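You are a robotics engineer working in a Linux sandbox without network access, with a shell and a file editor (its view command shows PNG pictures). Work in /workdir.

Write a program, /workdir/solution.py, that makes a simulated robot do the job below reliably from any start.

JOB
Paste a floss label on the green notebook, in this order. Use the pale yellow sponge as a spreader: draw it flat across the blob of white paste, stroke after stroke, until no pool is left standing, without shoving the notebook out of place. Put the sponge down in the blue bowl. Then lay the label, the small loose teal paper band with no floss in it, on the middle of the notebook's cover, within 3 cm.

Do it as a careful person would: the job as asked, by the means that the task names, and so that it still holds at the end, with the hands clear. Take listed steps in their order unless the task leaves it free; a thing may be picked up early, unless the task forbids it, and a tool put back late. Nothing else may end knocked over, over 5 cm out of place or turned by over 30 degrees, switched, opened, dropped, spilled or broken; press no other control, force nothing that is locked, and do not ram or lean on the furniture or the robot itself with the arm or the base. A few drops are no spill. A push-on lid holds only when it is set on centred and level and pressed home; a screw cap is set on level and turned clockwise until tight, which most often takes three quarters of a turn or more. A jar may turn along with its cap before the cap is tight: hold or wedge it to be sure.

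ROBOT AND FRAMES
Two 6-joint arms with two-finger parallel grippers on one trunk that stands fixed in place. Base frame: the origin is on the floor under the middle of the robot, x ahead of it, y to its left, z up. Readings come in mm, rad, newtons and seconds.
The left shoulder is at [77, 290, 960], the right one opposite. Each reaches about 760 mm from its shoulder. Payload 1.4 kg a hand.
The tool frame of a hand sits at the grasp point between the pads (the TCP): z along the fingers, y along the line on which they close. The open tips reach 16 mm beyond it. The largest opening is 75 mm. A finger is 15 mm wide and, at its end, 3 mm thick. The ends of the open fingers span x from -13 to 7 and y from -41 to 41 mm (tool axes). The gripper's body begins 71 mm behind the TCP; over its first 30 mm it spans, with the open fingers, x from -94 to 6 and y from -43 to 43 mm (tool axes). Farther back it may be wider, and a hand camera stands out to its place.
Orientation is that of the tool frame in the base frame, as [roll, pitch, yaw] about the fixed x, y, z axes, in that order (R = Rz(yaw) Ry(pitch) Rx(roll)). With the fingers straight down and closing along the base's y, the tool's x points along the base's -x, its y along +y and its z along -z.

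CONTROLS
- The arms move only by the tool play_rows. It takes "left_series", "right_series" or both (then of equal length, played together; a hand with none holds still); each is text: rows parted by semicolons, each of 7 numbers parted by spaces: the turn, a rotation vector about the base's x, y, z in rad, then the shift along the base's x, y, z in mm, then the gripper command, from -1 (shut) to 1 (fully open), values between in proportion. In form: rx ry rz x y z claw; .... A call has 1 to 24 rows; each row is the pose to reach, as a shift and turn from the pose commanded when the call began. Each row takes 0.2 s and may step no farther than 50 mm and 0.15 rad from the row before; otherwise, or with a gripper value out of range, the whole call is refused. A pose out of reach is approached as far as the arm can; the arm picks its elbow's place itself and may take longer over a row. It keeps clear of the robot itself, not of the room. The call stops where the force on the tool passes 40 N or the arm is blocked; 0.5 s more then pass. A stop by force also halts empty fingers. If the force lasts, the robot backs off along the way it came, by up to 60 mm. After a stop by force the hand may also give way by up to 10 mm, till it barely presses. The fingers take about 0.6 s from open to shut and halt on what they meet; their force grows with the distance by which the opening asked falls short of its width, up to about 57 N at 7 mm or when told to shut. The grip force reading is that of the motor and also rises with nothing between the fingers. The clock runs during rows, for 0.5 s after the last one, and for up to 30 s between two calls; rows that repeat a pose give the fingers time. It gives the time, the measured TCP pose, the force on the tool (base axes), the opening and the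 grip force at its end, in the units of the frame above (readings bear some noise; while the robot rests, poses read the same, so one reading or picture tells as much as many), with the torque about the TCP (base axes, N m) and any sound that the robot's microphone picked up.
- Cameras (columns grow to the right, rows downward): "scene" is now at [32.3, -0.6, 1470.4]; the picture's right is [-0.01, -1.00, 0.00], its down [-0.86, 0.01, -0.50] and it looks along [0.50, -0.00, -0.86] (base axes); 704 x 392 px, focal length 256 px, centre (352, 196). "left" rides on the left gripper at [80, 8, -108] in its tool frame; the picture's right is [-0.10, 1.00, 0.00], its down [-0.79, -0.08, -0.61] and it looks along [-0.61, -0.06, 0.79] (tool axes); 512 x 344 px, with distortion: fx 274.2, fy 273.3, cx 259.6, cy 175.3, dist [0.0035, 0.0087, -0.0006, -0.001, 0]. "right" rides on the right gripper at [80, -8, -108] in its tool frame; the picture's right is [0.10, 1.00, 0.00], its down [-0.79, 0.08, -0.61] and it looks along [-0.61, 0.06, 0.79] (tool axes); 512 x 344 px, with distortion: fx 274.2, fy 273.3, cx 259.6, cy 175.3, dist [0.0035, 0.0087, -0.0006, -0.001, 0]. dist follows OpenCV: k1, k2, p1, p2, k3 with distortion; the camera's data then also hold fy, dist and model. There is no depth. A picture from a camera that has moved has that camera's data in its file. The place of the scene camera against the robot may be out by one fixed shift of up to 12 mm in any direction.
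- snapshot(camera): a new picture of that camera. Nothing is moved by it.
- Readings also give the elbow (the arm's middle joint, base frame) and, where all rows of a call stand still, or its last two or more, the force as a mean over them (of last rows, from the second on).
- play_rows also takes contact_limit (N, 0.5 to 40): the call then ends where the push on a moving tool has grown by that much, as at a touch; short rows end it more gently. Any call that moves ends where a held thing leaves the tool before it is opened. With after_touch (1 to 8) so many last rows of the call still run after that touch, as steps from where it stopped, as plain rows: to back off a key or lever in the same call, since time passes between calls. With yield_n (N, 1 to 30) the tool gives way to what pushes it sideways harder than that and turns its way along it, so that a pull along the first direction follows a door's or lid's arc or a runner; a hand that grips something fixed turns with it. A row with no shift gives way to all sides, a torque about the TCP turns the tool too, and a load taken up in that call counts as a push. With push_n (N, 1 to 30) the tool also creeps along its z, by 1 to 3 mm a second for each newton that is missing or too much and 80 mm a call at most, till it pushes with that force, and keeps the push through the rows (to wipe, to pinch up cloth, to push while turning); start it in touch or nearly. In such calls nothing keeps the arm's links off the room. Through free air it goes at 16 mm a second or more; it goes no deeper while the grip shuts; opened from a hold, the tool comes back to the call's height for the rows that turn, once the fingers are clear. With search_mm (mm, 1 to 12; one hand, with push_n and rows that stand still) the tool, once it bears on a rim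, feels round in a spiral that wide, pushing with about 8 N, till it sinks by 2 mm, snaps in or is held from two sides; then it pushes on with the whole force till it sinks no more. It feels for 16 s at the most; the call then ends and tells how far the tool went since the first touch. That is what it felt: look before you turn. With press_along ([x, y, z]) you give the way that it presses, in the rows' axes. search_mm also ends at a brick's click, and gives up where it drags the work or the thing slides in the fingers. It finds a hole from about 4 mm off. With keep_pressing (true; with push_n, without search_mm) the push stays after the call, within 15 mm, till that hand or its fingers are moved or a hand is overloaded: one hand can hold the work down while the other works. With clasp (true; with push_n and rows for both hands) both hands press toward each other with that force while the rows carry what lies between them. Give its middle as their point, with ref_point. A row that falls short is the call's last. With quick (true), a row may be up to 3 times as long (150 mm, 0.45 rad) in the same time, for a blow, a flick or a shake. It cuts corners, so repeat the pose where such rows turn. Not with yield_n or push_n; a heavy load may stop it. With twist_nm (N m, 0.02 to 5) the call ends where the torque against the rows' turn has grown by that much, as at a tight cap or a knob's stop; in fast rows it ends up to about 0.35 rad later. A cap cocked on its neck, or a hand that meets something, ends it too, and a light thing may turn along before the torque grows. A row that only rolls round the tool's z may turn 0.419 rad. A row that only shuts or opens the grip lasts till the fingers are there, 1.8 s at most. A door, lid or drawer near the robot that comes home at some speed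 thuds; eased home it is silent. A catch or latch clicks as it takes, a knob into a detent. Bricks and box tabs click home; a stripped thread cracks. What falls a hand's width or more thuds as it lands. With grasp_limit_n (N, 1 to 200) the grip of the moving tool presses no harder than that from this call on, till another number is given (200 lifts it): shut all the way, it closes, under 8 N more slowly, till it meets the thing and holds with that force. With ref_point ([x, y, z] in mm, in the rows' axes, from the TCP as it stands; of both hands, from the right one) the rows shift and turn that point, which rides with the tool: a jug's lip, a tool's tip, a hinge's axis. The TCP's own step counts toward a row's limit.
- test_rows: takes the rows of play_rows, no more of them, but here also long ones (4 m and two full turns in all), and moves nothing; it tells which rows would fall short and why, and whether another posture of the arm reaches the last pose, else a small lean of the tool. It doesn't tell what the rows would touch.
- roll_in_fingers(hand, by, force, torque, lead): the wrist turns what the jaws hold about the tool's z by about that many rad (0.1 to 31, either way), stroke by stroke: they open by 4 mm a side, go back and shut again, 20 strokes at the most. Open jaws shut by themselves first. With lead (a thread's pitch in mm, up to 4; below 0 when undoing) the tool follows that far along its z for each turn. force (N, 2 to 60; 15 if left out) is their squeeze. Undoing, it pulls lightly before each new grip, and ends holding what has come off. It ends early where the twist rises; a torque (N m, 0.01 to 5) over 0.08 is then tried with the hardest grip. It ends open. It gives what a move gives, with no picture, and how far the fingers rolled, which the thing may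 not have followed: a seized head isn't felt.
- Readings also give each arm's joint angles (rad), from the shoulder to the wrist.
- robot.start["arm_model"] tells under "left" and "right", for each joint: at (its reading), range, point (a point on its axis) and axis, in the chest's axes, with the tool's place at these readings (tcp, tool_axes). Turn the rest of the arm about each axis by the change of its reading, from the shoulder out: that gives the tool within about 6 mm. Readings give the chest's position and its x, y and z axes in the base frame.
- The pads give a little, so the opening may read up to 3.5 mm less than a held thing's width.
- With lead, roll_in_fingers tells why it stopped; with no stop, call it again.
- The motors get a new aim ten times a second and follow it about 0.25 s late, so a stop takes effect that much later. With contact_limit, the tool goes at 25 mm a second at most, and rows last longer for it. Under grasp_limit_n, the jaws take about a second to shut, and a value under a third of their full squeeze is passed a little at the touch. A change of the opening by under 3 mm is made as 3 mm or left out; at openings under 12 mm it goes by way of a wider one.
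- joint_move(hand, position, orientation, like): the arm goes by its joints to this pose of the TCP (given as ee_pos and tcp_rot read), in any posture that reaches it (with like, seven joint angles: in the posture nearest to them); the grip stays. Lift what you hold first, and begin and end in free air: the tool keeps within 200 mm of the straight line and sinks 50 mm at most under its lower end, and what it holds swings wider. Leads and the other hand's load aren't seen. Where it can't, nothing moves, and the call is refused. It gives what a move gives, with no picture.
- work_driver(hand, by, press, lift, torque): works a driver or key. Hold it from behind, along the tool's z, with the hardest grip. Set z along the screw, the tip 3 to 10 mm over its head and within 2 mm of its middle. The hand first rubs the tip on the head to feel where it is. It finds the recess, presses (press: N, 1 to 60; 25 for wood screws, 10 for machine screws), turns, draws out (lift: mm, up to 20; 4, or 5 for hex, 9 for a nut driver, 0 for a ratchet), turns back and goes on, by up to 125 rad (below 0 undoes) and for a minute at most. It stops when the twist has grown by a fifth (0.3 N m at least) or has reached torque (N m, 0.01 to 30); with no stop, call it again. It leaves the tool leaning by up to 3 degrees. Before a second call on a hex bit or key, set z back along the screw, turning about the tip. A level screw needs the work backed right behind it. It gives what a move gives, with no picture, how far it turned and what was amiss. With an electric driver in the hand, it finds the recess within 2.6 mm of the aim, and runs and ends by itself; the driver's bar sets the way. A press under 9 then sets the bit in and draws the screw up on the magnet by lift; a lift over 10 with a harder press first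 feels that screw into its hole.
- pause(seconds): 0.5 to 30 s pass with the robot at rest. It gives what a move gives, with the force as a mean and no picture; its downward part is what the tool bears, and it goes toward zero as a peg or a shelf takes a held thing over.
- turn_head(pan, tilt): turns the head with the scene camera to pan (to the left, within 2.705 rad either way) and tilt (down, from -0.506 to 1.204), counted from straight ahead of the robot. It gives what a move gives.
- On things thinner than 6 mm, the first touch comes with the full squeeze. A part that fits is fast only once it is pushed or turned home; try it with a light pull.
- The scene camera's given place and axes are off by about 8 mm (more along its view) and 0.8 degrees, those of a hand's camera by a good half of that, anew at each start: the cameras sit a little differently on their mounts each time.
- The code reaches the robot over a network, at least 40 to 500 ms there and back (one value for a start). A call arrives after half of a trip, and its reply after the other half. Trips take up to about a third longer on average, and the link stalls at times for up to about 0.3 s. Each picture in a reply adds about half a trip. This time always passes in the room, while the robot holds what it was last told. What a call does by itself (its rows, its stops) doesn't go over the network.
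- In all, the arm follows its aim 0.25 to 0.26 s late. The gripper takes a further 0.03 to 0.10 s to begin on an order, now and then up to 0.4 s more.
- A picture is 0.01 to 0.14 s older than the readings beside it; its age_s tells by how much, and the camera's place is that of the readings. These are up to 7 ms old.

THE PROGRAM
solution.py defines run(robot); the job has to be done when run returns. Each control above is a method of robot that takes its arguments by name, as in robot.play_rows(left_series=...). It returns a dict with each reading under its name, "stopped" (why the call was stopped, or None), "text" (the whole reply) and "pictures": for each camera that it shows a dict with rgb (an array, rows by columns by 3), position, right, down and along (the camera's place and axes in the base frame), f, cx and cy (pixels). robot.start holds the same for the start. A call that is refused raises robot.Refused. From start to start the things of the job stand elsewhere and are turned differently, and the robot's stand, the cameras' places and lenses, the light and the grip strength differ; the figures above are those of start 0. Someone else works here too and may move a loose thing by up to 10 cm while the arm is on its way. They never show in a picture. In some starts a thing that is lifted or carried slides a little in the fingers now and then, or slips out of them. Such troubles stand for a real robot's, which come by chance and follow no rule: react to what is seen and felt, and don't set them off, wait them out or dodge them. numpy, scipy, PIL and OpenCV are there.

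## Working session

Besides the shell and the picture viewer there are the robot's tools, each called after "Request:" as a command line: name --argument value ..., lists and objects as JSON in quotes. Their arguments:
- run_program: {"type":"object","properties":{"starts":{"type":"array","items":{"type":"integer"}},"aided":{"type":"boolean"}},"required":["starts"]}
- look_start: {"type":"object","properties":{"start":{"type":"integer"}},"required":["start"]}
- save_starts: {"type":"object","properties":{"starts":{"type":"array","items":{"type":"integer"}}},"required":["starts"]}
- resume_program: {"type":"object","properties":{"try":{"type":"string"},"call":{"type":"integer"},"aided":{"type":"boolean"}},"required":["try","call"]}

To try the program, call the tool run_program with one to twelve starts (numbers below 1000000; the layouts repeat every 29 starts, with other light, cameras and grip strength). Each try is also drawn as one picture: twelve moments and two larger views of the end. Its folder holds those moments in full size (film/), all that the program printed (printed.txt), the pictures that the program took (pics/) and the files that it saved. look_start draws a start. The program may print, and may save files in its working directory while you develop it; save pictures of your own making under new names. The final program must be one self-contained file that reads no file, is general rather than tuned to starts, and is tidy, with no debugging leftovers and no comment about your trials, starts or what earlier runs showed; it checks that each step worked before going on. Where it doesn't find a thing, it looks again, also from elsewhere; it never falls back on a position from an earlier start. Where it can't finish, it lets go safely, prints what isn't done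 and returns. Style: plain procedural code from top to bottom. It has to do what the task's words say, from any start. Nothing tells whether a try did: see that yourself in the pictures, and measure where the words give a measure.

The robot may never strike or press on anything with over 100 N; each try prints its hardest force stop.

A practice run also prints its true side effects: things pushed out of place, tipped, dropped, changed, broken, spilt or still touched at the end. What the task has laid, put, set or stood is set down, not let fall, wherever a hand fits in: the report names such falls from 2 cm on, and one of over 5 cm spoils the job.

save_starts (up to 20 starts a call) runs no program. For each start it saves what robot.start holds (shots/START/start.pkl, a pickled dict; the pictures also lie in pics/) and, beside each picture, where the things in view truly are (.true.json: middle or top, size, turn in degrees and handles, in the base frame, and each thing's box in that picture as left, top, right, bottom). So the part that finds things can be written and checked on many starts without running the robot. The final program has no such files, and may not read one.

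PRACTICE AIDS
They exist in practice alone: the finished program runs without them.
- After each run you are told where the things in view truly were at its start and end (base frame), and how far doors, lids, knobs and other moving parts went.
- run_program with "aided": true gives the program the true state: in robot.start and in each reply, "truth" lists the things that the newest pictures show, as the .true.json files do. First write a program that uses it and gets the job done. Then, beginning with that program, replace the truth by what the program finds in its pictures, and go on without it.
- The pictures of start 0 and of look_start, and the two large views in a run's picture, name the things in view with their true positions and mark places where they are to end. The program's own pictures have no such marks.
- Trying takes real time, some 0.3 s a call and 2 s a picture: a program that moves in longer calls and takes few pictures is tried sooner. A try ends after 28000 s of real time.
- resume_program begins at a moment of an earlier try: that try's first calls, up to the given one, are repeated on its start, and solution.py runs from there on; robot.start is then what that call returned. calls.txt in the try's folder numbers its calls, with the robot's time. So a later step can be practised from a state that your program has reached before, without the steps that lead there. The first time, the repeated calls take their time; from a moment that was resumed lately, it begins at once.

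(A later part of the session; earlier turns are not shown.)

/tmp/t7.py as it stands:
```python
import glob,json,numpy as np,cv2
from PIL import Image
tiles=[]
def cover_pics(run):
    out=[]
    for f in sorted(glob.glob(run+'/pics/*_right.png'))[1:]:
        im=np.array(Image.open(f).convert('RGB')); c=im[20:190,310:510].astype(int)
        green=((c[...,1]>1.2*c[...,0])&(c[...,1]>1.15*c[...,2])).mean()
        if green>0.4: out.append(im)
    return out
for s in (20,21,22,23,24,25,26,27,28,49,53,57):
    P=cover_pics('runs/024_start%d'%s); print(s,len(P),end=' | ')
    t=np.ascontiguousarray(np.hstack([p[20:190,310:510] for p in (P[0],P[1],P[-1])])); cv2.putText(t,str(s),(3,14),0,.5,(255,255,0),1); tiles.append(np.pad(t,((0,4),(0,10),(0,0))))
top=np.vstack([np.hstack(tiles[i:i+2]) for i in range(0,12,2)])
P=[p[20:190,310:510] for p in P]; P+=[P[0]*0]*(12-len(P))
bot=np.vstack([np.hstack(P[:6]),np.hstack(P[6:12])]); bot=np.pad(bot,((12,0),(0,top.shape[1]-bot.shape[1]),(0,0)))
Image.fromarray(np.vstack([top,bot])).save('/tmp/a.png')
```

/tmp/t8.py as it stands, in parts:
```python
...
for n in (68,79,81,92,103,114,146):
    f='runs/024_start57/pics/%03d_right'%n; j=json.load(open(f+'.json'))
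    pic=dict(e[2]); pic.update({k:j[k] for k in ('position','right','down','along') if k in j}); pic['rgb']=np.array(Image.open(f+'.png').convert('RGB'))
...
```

```bash
cd /workdir && cat solution.py | sed -n 1,450p
```

```text
"""Spread the paste with the sponge, put the sponge in the bowl, lay the label on the notebook.

The right hand works the sponge and the left hand the label. The scene camera tells where things
roughly are, the hand cameras place them against the fingers, and heights are found by touch.
Lengths are in mm and angles in rad. A place is (x, y, yaw of the long side).
"""
import cv2
import numpy as np
from scipy.optimize import minimize
from scipy.spatial.transform import Rotation

TABLE = 760.0
SIZE = {"notebook": (210, 149, 13), "sponge": (70, 46, 28), "label": (26.5, 11.5, 6),
        "bowl": (154, 154, 56)}
COVER = TABLE + SIZE["notebook"][2]
BOWL_FLOOR = TABLE + 5
OVER_RIM = TABLE + SIZE["bowl"][2] + 18
HAND = {"sponge": "right", "label": "left"}
# Ways to take a thing, best first: (turn against its length, opening). The label's round sides roll.
GRIPS = {"sponge": [(0, 72)], "label": [(np.pi / 2, 46), (0, 30)]}
SQUEEZE = {"sponge": 6, "label": 7}
LEEWAY = {"sponge": 18, "label": 5}
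HELD_GAP = {"sponge": (18, 52), "label": (3, 31)}
HIDDEN_BY = {"notebook": ("dark", "sponge", "cover"), "bowl": ("dark", "sponge"),
             "sponge": ("dark",), "label": ("dark",)}
SHOULDER = {"left": np.array([60.0, 300.0]), "right": np.array([60.0, -300.0])}
JOINTS = [0, 1, 3, 4, 5, 6]
JOINT_LAG = np.array([3, 13, 10, 8, 6, 4]) / 1000
UP = np.array([0.0, 0.0, 1.0])
HEAD_VIEWS = ((0, 1.0), (0.45, 1.1), (-0.45, 1.1), (0, 0.75))
PASTE_VIEWS = ((-5, -74), (-50, -85))
TRIES = 6
LOAD_AHEAD = 5                  # the middle of a held thing lies this far beyond the TCP
STROKE_LINES = (0, -12, 10)     # the strokes pass the blob's middle at these distances in turn

now = {}      # the latest readings
arms = {}     # per hand: commanded pose, gripper command, camera and height corrections, load
places = {}   # where each thing was last seen
tints = {}    # per camera: samples of the table's tint
job = {}      # the overview of the table and what is known of the paste


# ---------------------------------------------------------------- geometry

def turn(vector):
    return Rotation.from_rotvec(vector).as_matrix()


def towards(angle):
    return np.array([np.cos(angle), np.sin(angle), 0.0])


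def wrap(angle, period=np.pi):
    return (angle + period / 2) % period - period / 2


def point(place, z):
    return np.array([place[0], place[1], z])


def apart(a, b):
    return float(np.hypot(a[0] - b[0], a[1] - b[1]))


def bearing(hand, place):
    return float(np.arctan2(place[1] - SHOULDER[hand][1], place[0] - SHOULDER[hand][0]))


def attitude(heading, lean):
    """Fingers down and leaning towards the heading; they close on a level line."""
    return turn([0, 0, heading]) @ turn([0, -lean, 0]) @ np.diag([-1.0, 1.0, -1.0])


def tip_drop(lean):
    """How far the fingertips lie below the TCP."""
    return 16 * np.cos(lean) + 7 * np.sin(lean)


def notebook_distance(place):
    """Distance from the notebook's outline, negative inside it."""
    book = places["notebook"]
    local = turn([0, 0, -book[2]]) @ (point(place, 0) - point(book, 0))
    return float(np.max(np.abs(local[:2]) - np.array(SIZE["notebook"][:2]) / 2))


def surface(place):
    """Height of what a thing at this place rests on."""
    if "notebook" in places and notebook_distance(place) < 0:
        return COVER
    if "bowl" in places and apart(place, places["bowl"]) < 65:
        return BOWL_FLOOR
    return TABLE


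def passing_height(place):
    """How high a load is carried round this place."""
    return OVER_RIM if "bowl" in places and apart(place, places["bowl"]) < 140 else COVER + 22


# ---------------------------------------------------------------- kinematics

def forward(hand, q):
    """TCP position, orientation and Jacobian at the joint angles q."""
    model = arms[hand]["model"]
    rot, shift, axes, pivots = np.eye(3), np.zeros(3), [], []
    for angle, j in zip(q, JOINTS):
        axes.append(rot @ model["axis"][j])
        pivots.append(rot @ model["point"][j] + shift)
        step = turn(axes[-1] * (angle - model["at"][j]))
        rot, shift = step @ rot, step @ (shift - pivots[-1]) + pivots[-1]
    tcp = rot @ model["tcp"] + shift
    jacobian = np.vstack([np.cross(axes, tcp - np.array(pivots)).T, np.transpose(axes)])
    return tcp + now["chest position"], rot @ np.transpose(model["tool_axes"]), jacobian


def inverse(hand, position, rot):
    """Joint angles for a pose, clear of the joints' ends and of a stretched elbow, or None."""
    model = arms[hand]["model"]
    low, high = (np.array(model["range"])[JOINTS] + [0.05, -0.05]).T
    low[2] = 0.45
    q = np.array(model["at"])[JOINTS]
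    weight = np.array([1, 1, 1, 200, 200, 200])
    for _ in range(60):
        at, axes, jacobian = forward(hand, q)
        error = weight * np.r_[position - at, Rotation.from_matrix(rot @ axes.T).as_rotvec()]
        if np.linalg.norm(error) < 0.3:
            return q
        a = jacobian * weight[:, None]
        step = np.linalg.solve(a.T @ a + 100 * np.eye(6), a.T @ error)
        q = np.clip(q + step * min(1, 0.4 / np.abs(step).max()), low, high)
    return None


def reachable(hand, place, heading, lean, heights):
    return all(inverse(hand, point(place, z), attitude(heading, lean)) is not None for z in heights)


# ---------------------------------------------------------------- motion

def measured(hand):
    return (np.array(now[hand + "_ee_pos"]),
            Rotation.from_euler("xyz", now[hand + "_tcp_rot"]).as_matrix())


def row_to(hand, position, rot):
    """The turn and the shift from the commanded pose to this one."""
    aim_position, aim_rot = arms[hand]["aim"]
    return np.r_[Rotation.from_matrix(rot @ aim_rot.T).as_rotvec(), position - aim_position]


def series(hand, rows):
    text = "; ".join(" ".join("%.4f" % value for value in [*row, arms[hand]["claw"]]) for row in rows)
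    return {hand + "_series": text}


def workable(robot, hand, place, heading, lean):
    """True if the hand can come down on this place, clear of the robot's body and of the bowl."""
    camera = point(place, 0) - 125 * towards(heading)
    if ("bowl" in places and surface(place) != BOWL_FLOOR and lean > 0.5
            and apart(camera, places["bowl"]) < SIZE["bowl"][0] / 2 + 45):
        return False
    if not reachable(hand, place, heading, lean, (TABLE + 5, TABLE + 85)):
        return False
    row = row_to(hand, point(place, TABLE + 5) - [12, 0, 0], attitude(heading, lean))
    return "fall short" not in robot.test_rows(**series(hand, [row]))["text"]


def play(robot, hand, position, rot, step=35, **options):
    """Run the command straight to a pose. False if it was cut short or the load is gone."""
    arm = arms[hand]
    row = row_to(hand, position, rot)
    count = int(np.clip(np.ceil(max(np.linalg.norm(row[3:]) / step, np.linalg.norm(row[:3]) / 0.14)), 1, 23))
    rows = np.outer(np.r_[np.arange(1, count + 1) / count, 1], row)
    reply = robot.play_rows(**series(hand, rows), **options)
    now.update(reply)
    whole = not reply["stopped"] and "out of reach" not in reply["text"]
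    arm["aim"] = (position, rot) if whole else measured(hand)
    if arm["load"]:
        narrow, wide = HELD_GAP[arm["load"]]
        if not (narrow < now[hand + "_finger_gap"] < wide and now[hand + "_gripper_force"] > 1):
            arm["load"] = None
            return False
        if "left the tool" in (reply["stopped"] or ""):   # it has only turned in the fingers
            return play(robot, hand, position, rot, step, **options)
    return whole


def nudge(robot, hand, shift, **options):
    position, rot = arms[hand]["aim"]
    return play(robot, hand, position + shift, rot, **options)


def move(robot, hand, position, rot, **options):
    """Go to a pose, leading each joint by what its friction will hold it back."""
    q = inverse(hand, position, rot)
    if q is None:
        return False
    way = np.clip((q - np.array(now[hand + "_joint angles"])[JOINTS]) / 0.004, -1, 1)
    return play(robot, hand, *forward(hand, q + JOINT_LAG * way)[:2], **options)


def swing(robot, hand, position, rot):
    """Move the empty hand by its joints through free air."""
    q = inverse(hand, position, rot)
    if q is None:
        return False
    try:
        reply = robot.joint_move(hand=hand, position=position.tolist(),
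                                 orientation=Rotation.from_matrix(rot).as_euler("xyz").tolist(),
                                 like=np.insert(q, 2, 0).tolist())
    except robot.Refused:
        return move(robot, hand, position, rot)
    now.update(reply)
    arms[hand]["aim"] = measured(hand) if reply["stopped"] else (position, rot)
    return not reply["stopped"]


def rise(robot, hand, z):
    """Go straight up to about this height, or as near to it as the arm reaches."""
    position, rot = measured(hand)
    for height in np.arange(z, position[2] + 5, -15):
        if inverse(hand, point(position, height), rot) is not None:
            return move(robot, hand, point(position, height), rot)
    return True


def open_to(robot, hand, gap):
    arms[hand].update(claw=gap / 37.5 - 1, load=None)
    return nudge(robot, hand, np.zeros(3))


def touch_down(robot, hand):
    """Lower the command in small steps until the tool no longer follows it."""
    heights = [measured(hand)[0][2]]
    for _ in range(22):
        if not nudge(robot, hand, -3 * UP):
            return False
        heights.append(measured(hand)[0][2])
        if len(heights) > 3 and heights[-4] - heights[-1] < 3.5:
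            return True
    return False


def ease(robot, hand):
    """Take the push off: command the pose at which the tool rests."""
    return play(robot, hand, *measured(hand))


def park(robot, hand):
    """Bring the hand up and out to its own side, clear of the table's view."""
    side = 1.3 if hand == "left" else -1.3
    home = point(SHOULDER[hand], 960) + 270 * towards(side)
    if apart(measured(hand)[0], home) > 30:
        rise(robot, hand, TABLE + 140)
        swing(robot, hand, home, attitude(side, 0.15))


# ---------------------------------------------------------------- seeing

def project(view, points):
    local = (np.asarray(points, float).reshape(-1, 3) - view["at"]) @ view["axes"].T
    local[:, 2] = np.maximum(local[:, 2], 10)
    return local[:, :2] / local[:, 2:] * view["focal"] + view["centre"]


def rays(view, pixels):
    flat = (np.asarray(pixels, float).reshape(-1, 2) - view["centre"]) / view["focal"]
    return np.c_[flat, np.ones(len(flat))] @ view["axes"]


def at_height(view, pixels, z):
    ray = rays(view, pixels)
    return view["at"] + ray * ((z - view["at"][2]) / np.minimum(ray[:, 2:], -1e-3))


def table_colour(view, logs, burnt):
    """The logarithms of the lit table's colour.

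    Burnt-out pixels tell no tint, and a close view may hold few others, so a camera's tint is
    taken over all its pictures.
    """
    rows, columns = np.mgrid[0:burnt.shape[0]:4, 0:burnt.shape[1]:4].reshape(2, -1)
    x, y, _ = at_height(view, np.c_[columns, rows], TABLE).T
    light = logs[rows, columns, 1]
    tint = logs[rows, columns] - light[:, None]
    table = (x > 250) & (x < 950) & (y > -500) & (y < 650) & (np.abs(tint[:, 0] - 0.03) < 0.2)
    if table.sum() < 50:
        table[:] = True
    light -= (bright := np.percentile(light[table], 85))
    tints[view["camera"]].extend(tint[table & (light > -0.4) & ~burnt[rows, columns]])
    return bright + np.median(light[table & (light > -0.3)]) + np.median(tints[view["camera"]], axis=0)


def sort_colours(view, rgb):
    """Add masks of the things' colours, judged against the table top in the same picture."""
    smooth = cv2.GaussianBlur(rgb.astype(np.float32), (0, 0), 0.8)
    logs, burnt = np.log(smooth + 8), smooth > 248
    logs -= table_colour(view, logs, burnt.any(axis=2))
    logs = np.where(burnt, logs.max(axis=2, keepdims=True), logs)   # a burnt-out channel counts as full
    light = logs[..., 1]
    red, blue = logs[..., 0] - light, logs[..., 2] - light
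    cool = blue - 0.74 * red
    dark = (light < -0.85) & (red > -0.2)
    view["redness"] = red
    view["masks"] = {
        "dark": dark,
        "sponge": (blue < -0.075) & (red > 0.4 * blue) & (red < -0.6 * blue) & ~dark,
        "notebook": (red < -0.17) & (cool < 0.2) & (blue < -0.02),
        "label": (red < -0.17) & (cool > 0.2) & (blue < -0.45 * red),
        "bowl": (red < -0.08) & (blue > 0.06) & (blue > -0.45 * red) & (light > -0.7),
        "cover": red < -0.13,   # the notebook with the glare on it
        "white": (np.abs(red) < 0.1) & (blue > -0.075) & ~dark}


def align_with_fingers(view, hand):
    """Learn from the two fingertips in the picture how the camera sits on its mount."""
    position, rot = measured(hand)
    dark = cv2.morphologyEx(view["masks"]["dark"].astype(np.uint8), cv2.MORPH_OPEN, np.ones((3, 3)))
    parts = cv2.connectedComponents(dark)[1]
    half = now[hand + "_finger_gap"] / 2 + 1.8
    rows, targets = [], []
    for side in (-1, 1):
        tip = position + rot @ [5.5, side * half, 16]
        u, v = np.round(project(view, tip)[0]).astype(int)
        window = parts[v - 40:v + 60, u - 26:u + 27]
        ys, xs = np.nonzero(np.isin(window, window[-1][window[-1] > 0]))
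        if len(ys) == 0 or ys.min() == 0:
            return
        ray = rays(view, [xs[ys <= ys.min() + 2].mean() + u - 26, ys.min() + v - 40])[0]
        across = np.eye(3) - np.outer(ray, ray) / (ray @ ray)
        rows.append(across)
        targets.append(across @ (tip - view["at"]))
    shift, misfit = np.linalg.lstsq(np.vstack(rows), np.concatenate(targets), rcond=None)[:2]
    if misfit.sum() < 2 and np.linalg.norm(shift) < 16:
        arms[hand]["mounts"].append(rot.T @ shift)


def look(robot, camera):
    """Take a picture and return its corrected camera with the colour masks."""
    picture = robot.snapshot(camera=camera)["pictures"][camera]
    view = {"camera": camera, "at": np.array(picture["position"], float),
            "axes": np.array([picture["right"], picture["down"], picture["along"]]),
            "focal": np.array([picture["f"], picture.get("fy", picture["f"])]),
            "centre": np.array([picture["cx"], picture["cy"]])}
    rgb = np.ascontiguousarray(picture["rgb"], np.uint8)
    if "dist" in picture:
        matrix = np.vstack([np.c_[np.diag(view["focal"]), view["centre"]], UP])
        rgb = cv2.undistort(rgb, matrix, np.array(picture["dist"], float))
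    sort_colours(view, rgb)
    if camera == "scene":
        return view
    arm = arms[camera]
    if now[camera + "_finger_gap"] > 73.5:
        align_with_fingers(view, camera)
    if arm["mounts"]:
        view["at"] += measured(camera)[1] @ np.median(arm["mounts"], axis=0)
    view["at"][2] -= arm["lift"]
    return view


def body(name, place, base):
    """Points whose hull is the thing's visible shape."""
    length, width, height = SIZE[name]
    if name == "bowl":
        local = [length / 2 * towards(a) + height * UP for a in np.arange(0, 6.28, 0.262)]
    elif name == "label":
        local = [(i * length / 2, np.cos(a) * width / 2, (1 + np.sin(a)) * height / 2)
                 for i in (-1, 1) for a in np.arange(0, 6.28, 0.786)]
    else:
        local = [(i * length / 2, j * width / 2, z) for i in (-1, 1) for j in (-1, 1)
                 for z in ((height,) if name == "notebook" else (0, height))]
    return np.array(local) @ turn([0, 0, place[2]]).T + point(place, base)


def silhouette(view, name, place, base):
    pixels = project(view, body(name, place, base))
    spokes = pixels - pixels.mean(axis=0)
    pixels -= 0.9 * spokes / np.linalg.norm(spokes, axis=1, keepdims=True)   # the drawn edge's own width
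    hull = cv2.convexHull(np.int32(np.round(pixels * 16)))
    canvas = np.zeros(view["masks"]["dark"].shape, np.uint8)
    return cv2.fillConvexPoly(canvas, hull, 255, cv2.LINE_AA, 4)


def bareness(view, place, base):
    """How much bare table or cover shows round a place: little round a band that is on floss.

    The side towards the robot is left out, since the table may end there.
    """
    grid = square(place, 34, 2)
    ring = (np.abs(np.linalg.norm(grid - place[:2], axis=2) - 28) < 6) & (grid[..., 0] > place[0] - 14)
    return top_view(view, view["masks"]["white"] | view["masks"]["cover"], grid, base, 1)[ring].mean()


def find(view, name, near=None, within=np.inf, unturned=0):
    """Fit the thing's shape to the patches of its colour; its place, or None.

    A close or partial view tells the turn poorly, so a patch that is less than `unturned` from
    the old place is only fitted with about the old turn.
    """
    mask = view["masks"][name]
    hidden = np.any([view["masks"][other] for other in HIDDEN_BY[name]], axis=0) & ~mask
    weight = np.where(mask, 1, np.where(hidden, 0, -1)).astype(np.float32) / 255
    count, parts, stats, middles = cv2.connectedComponentsWithStats(mask.astype(np.uint8))
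    best, best_quality = None, 0.3 if name == "label" else 0.5
    for index in np.flatnonzero(stats[1:, cv2.CC_STAT_AREA] >= 8) + 1:
        guess = at_height(view, middles[index], TABLE + SIZE[name][2] / 2)[0]
        if guess[0] < 200 or apart(guess, SHOULDER[HAND.get(name, "right")]) > 700:
            continue
        if near is not None and apart(guess, near) > within:
            continue
        base = surface(guess) if name in HAND else TABLE
        area = silhouette(view, name, [*guess[:2], 0], base).sum() / 255
        if not 0.1 * area < stats[index, cv2.CC_STAT_AREA] < 2.5 * area:
            continue

        def misfit(place):
            return -float(np.vdot(silhouette(view, name, place, base), weight))

        if near is not None and apart(guess, near) < unturned:
            starts = [near, [*guess[:2], near[2]]]
        else:
            starts = sorted(([*guess[:2], yaw] for yaw in np.arange(12) * np.pi / 12), key=misfit)[:3]
        steps = np.vstack([np.zeros(3), np.diag([SIZE[name][1] / 4, SIZE[name][1] / 4, 0.25])])
        place = min((minimize(misfit, start, method="Nelder-Mead",
                              options={"initial_simplex": start + steps, "maxfev": 120})
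                     for start in np.array(starts)), key=lambda result: result.fun).x
        inside = silhouette(view, name, place, base) > 127
        quality = (inside & mask).sum() / max(1, ((inside & ~hidden) | (parts == index)).sum())
        quality *= min(1, 3 * (inside & mask).sum() / max(1, inside.sum()))
        if name == "label" and within > 60:
            quality *= np.clip(2.5 * bareness(view, place, base) - 1, 0, 1.5)
        if quality > best_quality:
            best, best_quality = place, quality
    return best


def square(middle, half, cell):
    """The x and y of the cells of a square round the middle."""
    return np.moveaxis(np.mgrid[-half:half + cell:cell, -half:half + cell:cell], 0, 2) + middle[:2]


def top_view(view, layer, grid, z, outside=0):
    """A layer of the picture as it lies on the cells of a level grid at height z."""
    pixels = project(view, np.dstack([grid, np.full(grid.shape[:2], z)])).reshape(grid.shape)
    return cv2.remap(layer.astype(np.float32), pixels.astype(np.float32), None, cv2.INTER_LINEAR,
                     borderValue=outside)


def track(view, name, within, unturned=0):
    """Find a thing anew from a hand. A small change is an error of the cameras and holds for all things."""
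```

```bash
cd /workdir && cat solution.py | sed -n 450,870p
```

```text
    """Find a thing anew from a hand. A small change is an error of the cameras and holds for all things."""
    seen = find(view, name, places[name], within, unturned)
    if seen is None:
        return False
    change = np.r_[seen[:2] - places[name][:2], 0]
    if np.linalg.norm(change) < 45:
        job["overview"]["at"] += change
        for other in places:
            places[other] = places[other] + change
    places[name] = seen
    return True


def look_from_above(robot, hand, place):
    """Swing the empty hand to where its camera looks down on a place; the view, or None."""
    heading = bearing(hand, place)
    for lean, back in ((15, 45), (25, 80), (35, 150)):
        eye = point(place, TABLE + 130) - back * towards(heading)
        if swing(robot, hand, eye, attitude(heading, np.radians(lean))) and open_to(robot, hand, 75):
            return look(robot, hand)
    return None


def search_by_hand(robot, name):
    """Look for a thing with a hand camera, over the middle of the table and that hand's side of it."""
    hand = HAND.get(name, "right")
    side = np.sign(SHOULDER[hand][1])
    for spot in ((490, 50), (480, 230 * side), (480, 400 * side), (340, 300 * side)):
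        view = look_from_above(robot, hand, spot)
        if view is not None and (seen := find(view, name)) is not None:
            if "notebook" in places:
                track(view, "notebook", 60, 60)
            places[name] = seen
            break
    park(robot, hand)


def survey(robot, *needed):
    """Park both hands and find the things anew, looking about with the head and the hands if need be."""
    for hand in arms:
        park(robot, hand)
    places.clear()
    for pan, tilt in HEAD_VIEWS:
        if np.abs(np.subtract(now["head pan, tilt"], (pan, tilt))).max() > 0.02:
            now.update(robot.turn_head(pan=pan, tilt=tilt))
        view = look(robot, "scene")
        if (pan, tilt) == HEAD_VIEWS[0]:
            job["overview"] = view
        for name in ("notebook", "bowl", "sponge", "label"):
            if name not in places and (place := find(view, name)) is not None:
                places[name] = place
        if all(name in places for name in needed):
            break
    for name in needed:
        if name not in places:
            search_by_hand(robot, name)
    return all(name in places for name in needed)


# ---------------------------------------------------------------- picking and placing

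def working_lean(hand, least):
    """The lean, from the given one up, with which the hand reaches the notebook's middle."""
    heading = bearing(hand, places["notebook"])
    beyond = point(places["notebook"], 0) + 25 * towards(heading)
    for lean in np.radians(np.arange(least, 50, 5)):
        if reachable(hand, beyond, heading, lean, (COVER + 20, COVER + 75)):
            return lean
    return np.radians(50)


def level_ground(place, heading, opening):
    """True if both open fingertips come down on the surface that the thing at this place lies on."""
    tips = [point(place, 0) + turn([0, 0, heading]) @ [along, side * (opening / 2 + 10), 0]
            for along in (-10, 10) for side in (-1, 1)]
    return all(surface(tip) == surface(place) != BOWL_FLOOR for tip in tips)


def choose_grasp(robot, name, leans):
    """Heading, lean and opening for taking a thing, as squarely as the arm can."""
    hand, place = HAND[name], places[name]
    radial = bearing(hand, place)
    options = []
    for rank, (twist, opening) in enumerate(GRIPS[name]):
        skew = wrap(place[2] + twist - radial)
        for give in (0, 10, 20, 35, 60):
            heading = radial + np.sign(skew) * max(0, abs(skew) - np.radians(give))
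            cost = give + 25 * rank + 30 * (not level_ground(place, heading, opening))
            options.append((cost, heading, opening))
    for _, heading, opening in sorted(options):
        for lean in leans:
            if workable(robot, hand, place, heading, lean):
                return heading, lean, opening
    return None


def grasp_pose(name, place, heading, lean, clearance):
    """The pose with the fingertips about a thing at this place, that far above what it lies on."""
    z = surface(place) + tip_drop(lean) + arms[HAND[name]]["lift"] + clearance
    return point(place, z) - LOAD_AHEAD * towards(heading), attitude(heading, lean)


def hover(robot, name, leans):
    """Line the open hand up just over a thing, following it if it has been moved; the grasp, or None."""
    hand = HAND[name]
    for count in range(5):
        planned = places[name]
        grasp = choose_grasp(robot, name, leans)
        if not (grasp and move(robot, hand, *grasp_pose(name, planned, *grasp[:2], SIZE[name][2] + 24))
                and track(look(robot, hand), name, 130, 35)):
            return None
        shift, twist = apart(places[name], planned), wrap(places[name][2] - planned[2])
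        if (shift < 8 and abs(twist) < 0.2) or (shift < 20 and count >= 2):
            return grasp
        if shift < 35:
            places[name][2] -= twist / 2
    return None


def feel_beside(robot, name, heading, lean, opening):
    """Lower the open fingers on both sides of a thing until they touch; its place from there, or None."""
    hand, place = HAND[name], places[name]
    arms[hand]["claw"] = opening / 37.5 - 1
    if not (move(robot, hand, *grasp_pose(name, place, heading, lean, SIZE[name][2] + 12), grasp_limit_n=200)
            and move(robot, hand, *grasp_pose(name, place, heading, lean, 11), step=10)
            and touch_down(robot, hand)):
        return None
    raised = measured(hand)[0][2] - surface(place) - tip_drop(lean)
    arms[hand]["firm"] = level_ground(place, heading, opening) and raised < 16
    if arms[hand]["firm"]:
        arms[hand]["lift"] = raised
    seen = find(look(robot, hand), name, place, 50, 50)
    return None if seen is None or apart(seen, place) > 30 else seen


def shut(robot, name):
    """Shut the fingers gently until they stand still."""
    hand = HAND[name]
    arms[hand]["claw"] = -1
    for _ in range(4):
        gap = now[hand + "_finger_gap"]
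        if not nudge(robot, hand, np.zeros(3), grasp_limit_n=SQUEEZE[name]) or gap - now[hand + "_finger_gap"] < 1:
            return


def take(robot, name, leans):
    """Close in on a thing by sight, feel the surface beside it, grip it and lift it."""
    hand, arm = HAND[name], arms[HAND[name]]
    grasp = hover(robot, name, leans)
    if grasp is None:
        return False
    heading, lean, _ = grasp
    for _ in range(3):
        aimed, seen = places[name], feel_beside(robot, name, *grasp)
        if seen is None:
            return False
        places[name] = seen
        if apart(grasp_pose(name, seen, heading, lean, 0)[0], measured(hand)[0]) < LEEWAY[name]:
            break
    if name == "sponge":   # gripped a little higher, so that it stands out below the fingertips
        position, rot = grasp_pose(name, (aimed + seen) / 2, heading, lean, 0)
        move(robot, hand, point(position, measured(hand)[0][2] + (8 if arm["firm"] else 3)), rot)
    else:
        ease(robot, hand)
    shut(robot, name)
    position, base = measured(hand)[0], surface(seen)
    arm.update(load=name, lean=lean, hang=position[2] - base,
               origin=(position + LOAD_AHEAD * towards(heading), base, heading))
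    return rise(robot, hand, passing_height(seen) + arm["hang"])


def approach(robot, name):
    """Bring the hand over a thing and find it again from there, or else from nearby."""
    for offset in ((0, 0, 0), (-50, 0, 0), (40, 40, 0)):
        view = look_from_above(robot, HAND[name], places[name] + offset)
        if view is not None and track(view, name, 170):
            return True
    return False


def carry(robot, hand, place, z, heading, **options):
    """Bring the underside of the held thing, level, to this place and height."""
    arm = arms[hand]
    return move(robot, hand, point(place, z + arm["hang"]) - LOAD_AHEAD * towards(heading),
                attitude(heading, arm["lean"]), **options)


def sight(robot, hand, name, z, viewpoints, steady=0):
    """Carry the load over a thing and find that anew; the view, or None.

    The viewpoints are tried in turn. Each is given as (beyond, to the left of) the thing. A change
    of place below `steady` is put down to the slanting, partly hidden view and left out.
    """
    for viewpoint in viewpoints:
        for _ in range(3):
            place = places[name]
            heading = bearing(hand, place)
            eye = point(place, 0) + turn([0, 0, heading])[:, :2] @ viewpoint
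            if not (arms[hand]["load"] and carry(robot, hand, eye, z, heading)):
                break
            view = look(robot, hand)
            seen = find(view, name, place, 200, 200)
            if seen is None:
                break
            if apart(seen, place) < steady:
                return view
            places[name] = seen
            if apart(seen, place) < 25:
                return view
    return None


def release(robot, hand):
    """Let go of the thing where it rests and draw the fingers up out of the way."""
    ease(robot, hand)
    open_to(robot, hand, np.clip(now[hand + "_finger_gap"], 62 if hand == HAND["sponge"] else 42, 75))
    position, rot = measured(hand)
    move(robot, hand, position + 35 * UP, rot, step=12)


def set_down(robot, hand, place, z, heading):
    """Lower the held thing onto the surface at height z and let go once it rests."""
    if not (carry(robot, hand, place, z + 7, heading, step=15) and touch_down(robot, hand)):
        return False
    release(robot, hand)
    return True


def let_go(robot, hand):
    """Put whatever the hand still holds back where it was taken from, and open the hand."""
    arm = arms[hand]
    if arm["load"]:
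        place, base, heading = arm["origin"]
        z = OVER_RIM if arm["load"] == "sponge" else COVER + 22
        rise(robot, hand, z + arm["hang"])
        if arm["load"] and carry(robot, hand, place, z, heading) and set_down(robot, hand, place, base, heading):
            return
    if arm["load"]:
        touch_down(robot, hand)
    release(robot, hand)


# ---------------------------------------------------------------- the sponge

def free_spot(robot, near, lean):
    """A bare part of the table close by where the sponge can be put and taken with the working lean."""
    view, grid = job["overview"], square(near, 300, 5)
    bare = top_view(view, view["masks"]["white"] | view["masks"]["sponge"], grid, TABLE) > 0.5
    room = 5 * cv2.distanceTransform(cv2.medianBlur(bare.astype(np.uint8), 3), cv2.DIST_L2, 5)
    spots = grid[::2, ::2][room[::2, ::2] > 55]
    for spot in sorted(spots, key=lambda s: apart(s, near) + max(0, apart(s, SHOULDER["right"]) - 430)):
        heading = bearing("right", spot)
        if (notebook_distance(spot) > 75 and apart(spot, places["bowl"]) > 150 and spot[1] > places["bowl"][1]
                and reachable("right", spot, heading, arms["right"]["lean"], (TABLE + 5, TABLE + 110))
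                and workable(robot, "right", spot - [25, 0], heading, lean + 0.1)
                and reachable("right", spot, heading, lean, (TABLE + 5, TABLE + 85))):
            return spot
    return near[:2]


def fetch_sponge(robot):
    """End up holding the sponge flat, its length pointing away from the shoulder.

    The notebook is only reached with the fingers leaning outwards. A sponge that lies askew for
    that grip is first taken from above, turned and put down again.
    """
    if arms["right"]["load"]:
        return True
    if not (survey(robot, "notebook", "bowl", "sponge") and approach(robot, "sponge")):
        return False
    lean = working_lean("right", 35)
    for _ in range(3):
        place = places["sponge"]
        skew = wrap(place[2] - bearing("right", place))
        heading = bearing("right", place) + skew
        handy = (abs(skew) < 0.6 and level_ground(place, heading, GRIPS["sponge"][0][1])
                 and workable(robot, "right", place, heading, lean))
        if not take(robot, "sponge", lean + np.radians([0, 6, 12]) if handy else np.radians([12, 22, 32, 40, 48])):
            return False
        if handy and arms["right"]["firm"]:
            return True
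        spot = free_spot(robot, places["sponge"], lean)
        heading = bearing("right", spot)
        if not (carry(robot, "right", spot, passing_height(place), heading)
                and set_down(robot, "right", spot, TABLE, heading)):
            return False
        places["sponge"] = np.r_[spot, heading]
    return False


def find_paste(view):
    """The points of the cover with a standing pool and those with specks; None if it can't be seen."""
    book, masks = places["notebook"], view["masks"]
    grid = square(book, 90, 1)
    white = np.uint8(top_view(view, masks["white"], grid, COVER + 1) > 0.5)
    pool = cv2.morphologyEx(white, cv2.MORPH_OPEN, np.ones((7, 7))) > 0   # wider than the lettering
    if "blob" not in job:
        inner = np.abs((grid - book[:2]) @ turn([0, 0, book[2]])[:2, :2]) < np.array(SIZE["notebook"][:2]) / 2 - 25
        count, parts, stats, _ = cv2.connectedComponentsWithStats(np.uint8(pool & inner.all(axis=2)))
        if count < 2 or stats[1:, cv2.CC_STAT_AREA].max() < 300:
            return None
        blob = grid[parts == 1 + np.argmax(stats[1:, cv2.CC_STAT_AREA])]
        job.update(blob=blob.mean(axis=0) - book[:2], blob_radius=np.sqrt(len(blob) / np.pi))
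    disc = np.linalg.norm(grid - book[:2] - job["blob"], axis=2) < job["blob_radius"] + 7
    hidden = np.uint8(top_view(view, masks["dark"] | masks["sponge"], grid, COVER + 1, 1) > 0.5)
    if hidden[disc].mean() > 0.3:
        return None
    redness = cv2.GaussianBlur(top_view(view, view["redness"], grid, COVER + 1), (0, 0), 0.8)
    specks = cv2.morphologyEx(redness, cv2.MORPH_TOPHAT, np.ones((11, 11))) > 0.11
    return grid[pool & disc], grid[specks & disc & (cv2.dilate(hidden, np.ones((11, 11))) == 0)]


def stroke(robot, target, side):
    """Draw the sponge, lightly pressed, sideways across the target."""
    heading, arm = bearing("right", target), arms["right"]
    across = side * towards(heading + np.pi / 2)
    for short in range(0, 30, 5):   # at the end of the arm's reach, the sponge's far half does the work
        start = point(target, 0) - 48 * across - short * towards(heading)
        if reachable("right", start, heading, arm["lean"], COVER + arm["hang"] + np.array([0, 25])):
            break
    return (carry(robot, "right", start, COVER + 25, heading)
            and carry(robot, "right", start, COVER + 6, heading, step=15)
            and touch_down(robot, "right")
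            and nudge(robot, "right", 104 * across, step=7)
            and rise(robot, "right", COVER + arm["hang"] + 25))


def spread_paste(robot):
    """Stroke along every line once, then at whatever paste still shows."""
    if not fetch_sponge(robot):
        return False
    for again in range(10):
        blob = turn([0, 0, -bearing("right", places["notebook"])])[:2, :2] @ job.get("blob", (0, 0))
        view = sight(robot, "right", "notebook", COVER + 36, blob + PASTE_VIEWS, 40 if again else 0)
        paste = None if view is None else find_paste(view)
        if paste is None:
            return False
        pool, specks = paste
        count = job["strokes"]
        target = point(places["notebook"][:2] + job["blob"], 0)
        if count < len(STROKE_LINES):
            target += STROKE_LINES[count] * towards(bearing("right", target))
        elif len(pool):
            target = pool.mean(axis=0)
        elif len(specks) > 2 and count < 7:   # a mark that outlasts so many strokes is no paste
            target = specks.mean(axis=0)
        else:
            return True
        if not stroke(robot, target, (-1) ** count):
            return False
        job["strokes"] += 1
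    return False


def stow_sponge(robot):
    if not (fetch_sponge(robot) and rise(robot, "right", OVER_RIM + arms["right"]["hang"])
            and sight(robot, "right", "bowl", OVER_RIM + 10, [(-25, 0), (50, 0), (-70, 70)])):
        return False
    bowl = places["bowl"]
    heading = bearing("right", bowl)
    if not (carry(robot, "right", bowl, OVER_RIM - 12, heading)
            and set_down(robot, "right", bowl, BOWL_FLOOR + 3, heading)):
        return False
    return survey(robot, "bowl", "sponge") and apart(places["sponge"], places["bowl"]) < 45


# ---------------------------------------------------------------- the label

def lay_label(robot):
    if not (survey(robot, "notebook", "label") and approach(robot, "label")
            and take(robot, "label", np.radians([15, 25, 35, 45]))):
        return False
    arms["left"]["lean"] = working_lean("left", 25)
    if not sight(robot, "left", "notebook", COVER + 28, [(-80, 0), (-10, 0)]):
        return False
    aim = places["notebook"][:2] - job["miss"]
    heading = bearing("left", aim)
    if not (carry(robot, "left", aim, COVER + 20, heading) and set_down(robot, "left", aim, COVER, heading)
            and survey(robot, "notebook", "label")):
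        return False
    miss = (places["label"] - places["notebook"])[:2]
    if np.linalg.norm(miss) < 45:
        job["miss"] = job["miss"] + miss
    return np.linalg.norm(miss) < 20


# ---------------------------------------------------------------- the job

def attempt(robot, step, hand):
    """Try a step until it has worked, emptying the hand after each miss."""
    for _ in range(TRIES):
        try:
            if step(robot):
                return True
        except robot.Refused as refusal:
            print("A move was refused:", refusal)
        let_go(robot, hand)
    park(robot, hand)
    return False


def run(robot):
    now.update(robot.start)
    for hand in ("left", "right"):
        arms[hand] = {"model": robot.start["arm_model"][hand], "aim": measured(hand), "claw": 1,
                      "load": None, "mounts": [], "lift": 0.0}
    tints.update({camera: [np.zeros(3)] for camera in ("scene", "left", "right")})
    job.update(miss=np.zeros(2), strokes=0)
    steps = [(spread_paste, "right", "spreading the paste"),
             (stow_sponge, "right", "putting the sponge in the bowl"),
             (lay_label, "left", "laying the label on the notebook")]
    for number, (step, hand, _) in enumerate(steps):
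        if not attempt(robot, step, hand):
            print("Not done: " + "; ".join(text for _, _, text in steps[number:]) + ".")
            return
    print("Done: the paste is spread, the sponge is in the bowl and the label is on the notebook.")
```

```bash
cd /workdir && sed -e 's/024_start/026_start/; s/(20,21,22,23,24,25,26,27,28,49,53,57)/(86,115,144,81,88,133,78,89,90,123,130,84)/' /tmp/t7.py > /tmp/t8.py && python3 /tmp/t8.py
```

```text
86 6 | 115 4 | 144 4 | 81 5 | 88 4 | 133 4 | 78 4 | 89 4 | 90 7 | 123 4 | 130 5 | 84 4 | 
```

View /tmp/a.png

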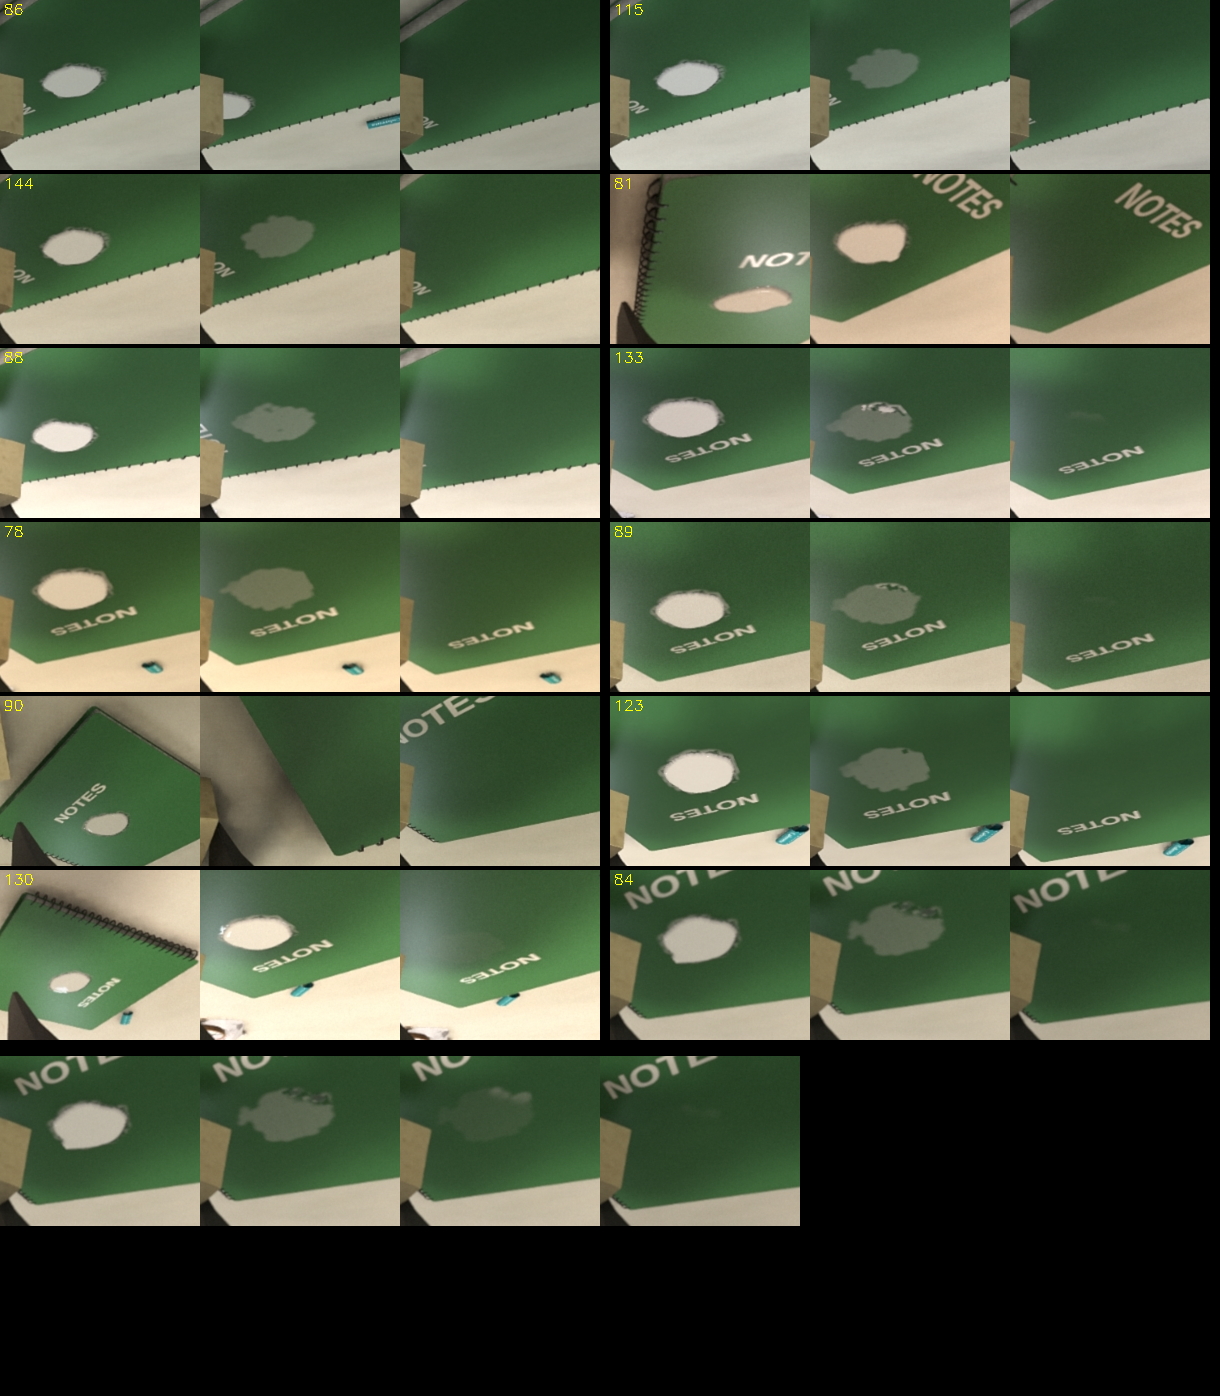

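```bash
cd /workdir && ls runs/026_start84 && head -c 1500 runs/026_start84/calls.txt; echo; for s in 84 130 86; do echo == $s; ls runs/026_start$s/pics | grep png | tr '\n' ' '; echo; cat runs/026_start$s/printed.txt; done
```

```text
calls.txt
film
film.png
pics
printed.txt
solution.py
1 1.9 s joint_move
2 3.9 s joint_move
3 5.1 s turn_head
4 5.2 s snapshot
5 7.5 s joint_move
6 8.4 s play_rows
7 8.5 s snapshot
8 8.8 s test_rows
9 8.9 s test_rows
10 10.7 s play_rows
11 10.7 s snapshot
12 11.8 s play_rows
13 13.3 s play_rows
14 14.3 s play_rows
15 15.2 s play_rows
16 16.2 s play_rows
17 17.2 s play_rows
18 17.2 s snapshot
19 18.3 s play_rows
20 21.4 s play_rows
21 22.4 s play_rows
22 23.6 s play_rows
23 25.5 s play_rows
24 25.6 s snapshot
25 26.6 s play_rows
26 27.8 s play_rows
27 28.8 s play_rows
28 30.0 s play_rows
29 30.9 s play_rows
30 34.7 s play_rows
31 35.9 s play_rows
32 37.5 s play_rows
33 37.5 s snapshot
34 39.2 s play_rows
35 40.5 s play_rows
36 41.5 s play_rows
37 42.5 s play_rows
38 43.5 s play_rows
39 47.2 s play_rows
40 48.4 s play_rows
41 49.4 s play_rows
42 49.4 s snapshot
43 50.5 s play_rows
44 51.6 s play_rows
45 52.6 s play_rows
46 53.5 s play_rows
47 54.5 s play_rows
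48 55.5 s play_rows
49 56.4 s play_rows
50 60.2 s play_rows
51 61.4 s play_rows
52 63.0 s play_rows
53 63.0 s snapshot
54 64.1 s play_rows
55 66.8 s play_rows
56 66.9 s snapshot
57 68.2 s play_rows
58 69.7 s play_rows
59 70.7 s play_rows
60 71.7 s play_rows
61 72.6 s play_rows
62 73.6 s play_rows
63 74.6 s play_rows
64 75.5 s play_rows
65 76.5 s play_rows
66 77.5 s play_rows
67 78.4 s play_rows
68 79.4 s play_rows
69 80.6 s play_rows
70 82.1 s play_rows
71 83.5 s play_rows
72 85.1 s joint_move
73 85.1 s snapshot
74 85.6 s snapshot
75 87.6 s joint_move
76 88.5 s play_rows
77 8
== 84
000_left.png 000_right.png 000_scene.png 005_scene.png 008_right.png 013_right.png 021_right.png 028_right.png 039_right.png 050_right.png 063_right.png 067_right.png 087_scene.png 088_scene.png 091_left.png 094_left.png 106_left.png 117_left.png 127_scene.png 130_left.png 133_left.png 143_left.png 153_left.png 160_left.png 174_scene.png 
Done: the paste is spread, the sponge is in the bowl and the label is on the notebook.
== 130
000_left.png 000_right.png 000_scene.png 005_scene.png 008_right.png 013_right.png 016_right.png 019_right.png 033_right.png 040_right.png 052_right.png 064_right.png 077_right.png 081_right.png 103_scene.png 104_scene.png 106_scene.png 108_scene.png 111_left.png 114_left.png 126_left.png 133_left.png 149_scene.png 
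Done: the paste is spread, the sponge is in the bowl and the label is on the notebook.
== 86
000_left.png 000_right.png 000_scene.png 005_scene.png 008_right.png 012_right.png 021_right.png 048_right.png 058_right.png 065_right.png 068_right.png 070_right.png 081_right.png 092_right.png 104_right.png 108_right.png 129_scene.png 130_scene.png 133_left.png 136_left.png 145_left.png 154_left.png 161_left.png 175_scene.png 
Done: the paste is spread, the sponge is in the bowl and the label is on the notebook.
```

```bash
cd /workdir && cut -c1-170 runs/026_start84/calls.txt
```

```text
1 1.9 s joint_move
2 3.9 s joint_move
3 5.1 s turn_head
4 5.2 s snapshot
5 7.5 s joint_move
6 8.4 s play_rows
7 8.5 s snapshot
8 8.8 s test_rows
9 8.9 s test_rows
10 10.7 s play_rows
11 10.7 s snapshot
12 11.8 s play_rows
13 13.3 s play_rows
14 14.3 s play_rows
15 15.2 s play_rows
16 16.2 s play_rows
17 17.2 s play_rows
18 17.2 s snapshot
19 18.3 s play_rows
20 21.4 s play_rows
21 22.4 s play_rows
22 23.6 s play_rows
23 25.5 s play_rows
24 25.6 s snapshot
25 26.6 s play_rows
26 27.8 s play_rows
27 28.8 s play_rows
28 30.0 s play_rows
29 30.9 s play_rows
30 34.7 s play_rows
31 35.9 s play_rows
32 37.5 s play_rows
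33 37.5 s snapshot
34 39.2 s play_rows
35 40.5 s play_rows
36 41.5 s play_rows
37 42.5 s play_rows
38 43.5 s play_rows
39 47.2 s play_rows
40 48.4 s play_rows
41 49.4 s play_rows
42 49.4 s snapshot
43 50.5 s play_rows
44 51.6 s play_rows
45 52.6 s play_rows
46 53.5 s play_rows
47 54.5 s play_rows
48 55.5 s play_rows
49 56.4 s play_rows
50 60.2 s play_rows
51 61.4 s play_rows
52 63.0 s play_rows
53 63.0 s snapshot
54 64.1 s play_rows
55 66.8 s play_rows
56 66.9 s snapshot
57 68.2 s play_rows
58 69.7 s play_rows
59 70.7 s play_rows
60 71.7 s play_rows
61 72.6 s play_rows
62 73.6 s play_rows
63 74.6 s play_rows
64 75.5 s play_rows
65 76.5 s play_rows
66 77.5 s play_rows
67 78.4 s play_rows
68 79.4 s play_rows
69 80.6 s play_rows
70 82.1 s play_rows
71 83.5 s play_rows
72 85.1 s joint_move
73 85.1 s snapshot
74 85.6 s snapshot
75 87.6 s joint_move
76 88.5 s play_rows
77 88.6 s snapshot
78 88.8 s test_rows
79 90.5 s play_rows
80 90.6 s snapshot
81 91.6 s play_rows
82 92.6 s play_rows
83 93.6 s play_rows
84 94.5 s play_rows
85 95.5 s play_rows
86 96.5 s play_rows
87 97.4 s play_rows
88 98.4 s play_rows
89 99.3 s play_rows
90 99.4 s snapshot
91 100.7 s play_rows
92 101.8 s play_rows
93 102.8 s play_rows
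94 103.8 s play_rows
95 104.7 s play_rows
96 105.7 s play_rows
97 106.7 s play_rows
98 107.7 s play_rows
99 107.7 s snapshot
100 108.8 s play_rows
101 111.3 s play_rows
102 112.5 s play_rows
103 113.5 s play_rows
104 114.8 s play_rows
105 116.4 s play_rows
106 117.5 s play_rows
107 119.1 s joint_move
108 119.2 s snapshot
109 121.1 s joint_move
110 122.3 s play_rows
111 122.3 s snapshot
112 122.5 s test_rows
113 124.1 s play_rows
114 124.1 s snapshot
115 125.2 s play_rows
116 126.4 s play_rows
117 127.4 s play_rows
118 128.3 s play_rows
119 129.3 s play_rows
120 130.3 s play_rows
121 131.2 s play_rows
122 132.2 s play_rows
123 132.2 s snapshot
124 133.5 s play_rows
125 134.7 s play_rows
126 135.7 s play_rows
127 136.6 s play_rows
128 137.6 s play_rows
129 138.6 s play_rows
130 139.5 s play_rows
131 140.5 s play_rows
132 140.5 s snapshot
133 141.6 s play_rows
134 143.8 s play_rows
135 144.7 s play_rows
136 145.9 s play_rows
137 148.7 s play_rows
138 148.7 s snapshot
139 150.2 s play_rows
140 151.4 s play_rows
141 152.3 s play_rows
142 153.5 s play_rows
143 154.5 s play_rows
144 155.4 s play_rows
145 156.4 s play_rows
146 157.6 s play_rows
147 159.2 s play_rows
148 160.5 s play_rows
149 162.5 s joint_move
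150 162.6 s snapshot
```

```bash
cd /workdir && python3 - <<'E'
from PIL import Image, ImageDraw
import numpy as np
def tile(f,size=(512,344)):
    im=Image.open(f).convert('RGB').resize(size); ImageDraw.Draw(im).text((4,4),f.split('/')[1][4:]+' '+f.split('/')[-1],fill=(255,0,0)); return np.array(im)
p='runs/026_start84/pics/'
T=[tile(p+n+'.png') for n in '091_left 094_left 106_left 117_left 130_left 133_left 143_left 153_left 160_left'.split()]
Image.fromarray(np.vstack([np.hstack(T[i:i+3]) for i in (0,3,6)])).save('/tmp/b.png')
T=[tile(p+n+'.png',(704,392)) for n in '088_scene 127_scene'.split()]
q='runs/026_start130/pics/'
T+=[tile(q+n+'.png',(704,392)) for n in '103_scene 104_scene 108_scene 149_scene'.split()]
Image.fromarray(np.vstack([np.hstack(T[i:i+2]) for i in (0,2,4)])).save('/tmp/c.png')
E
```

```text
(no output)
```

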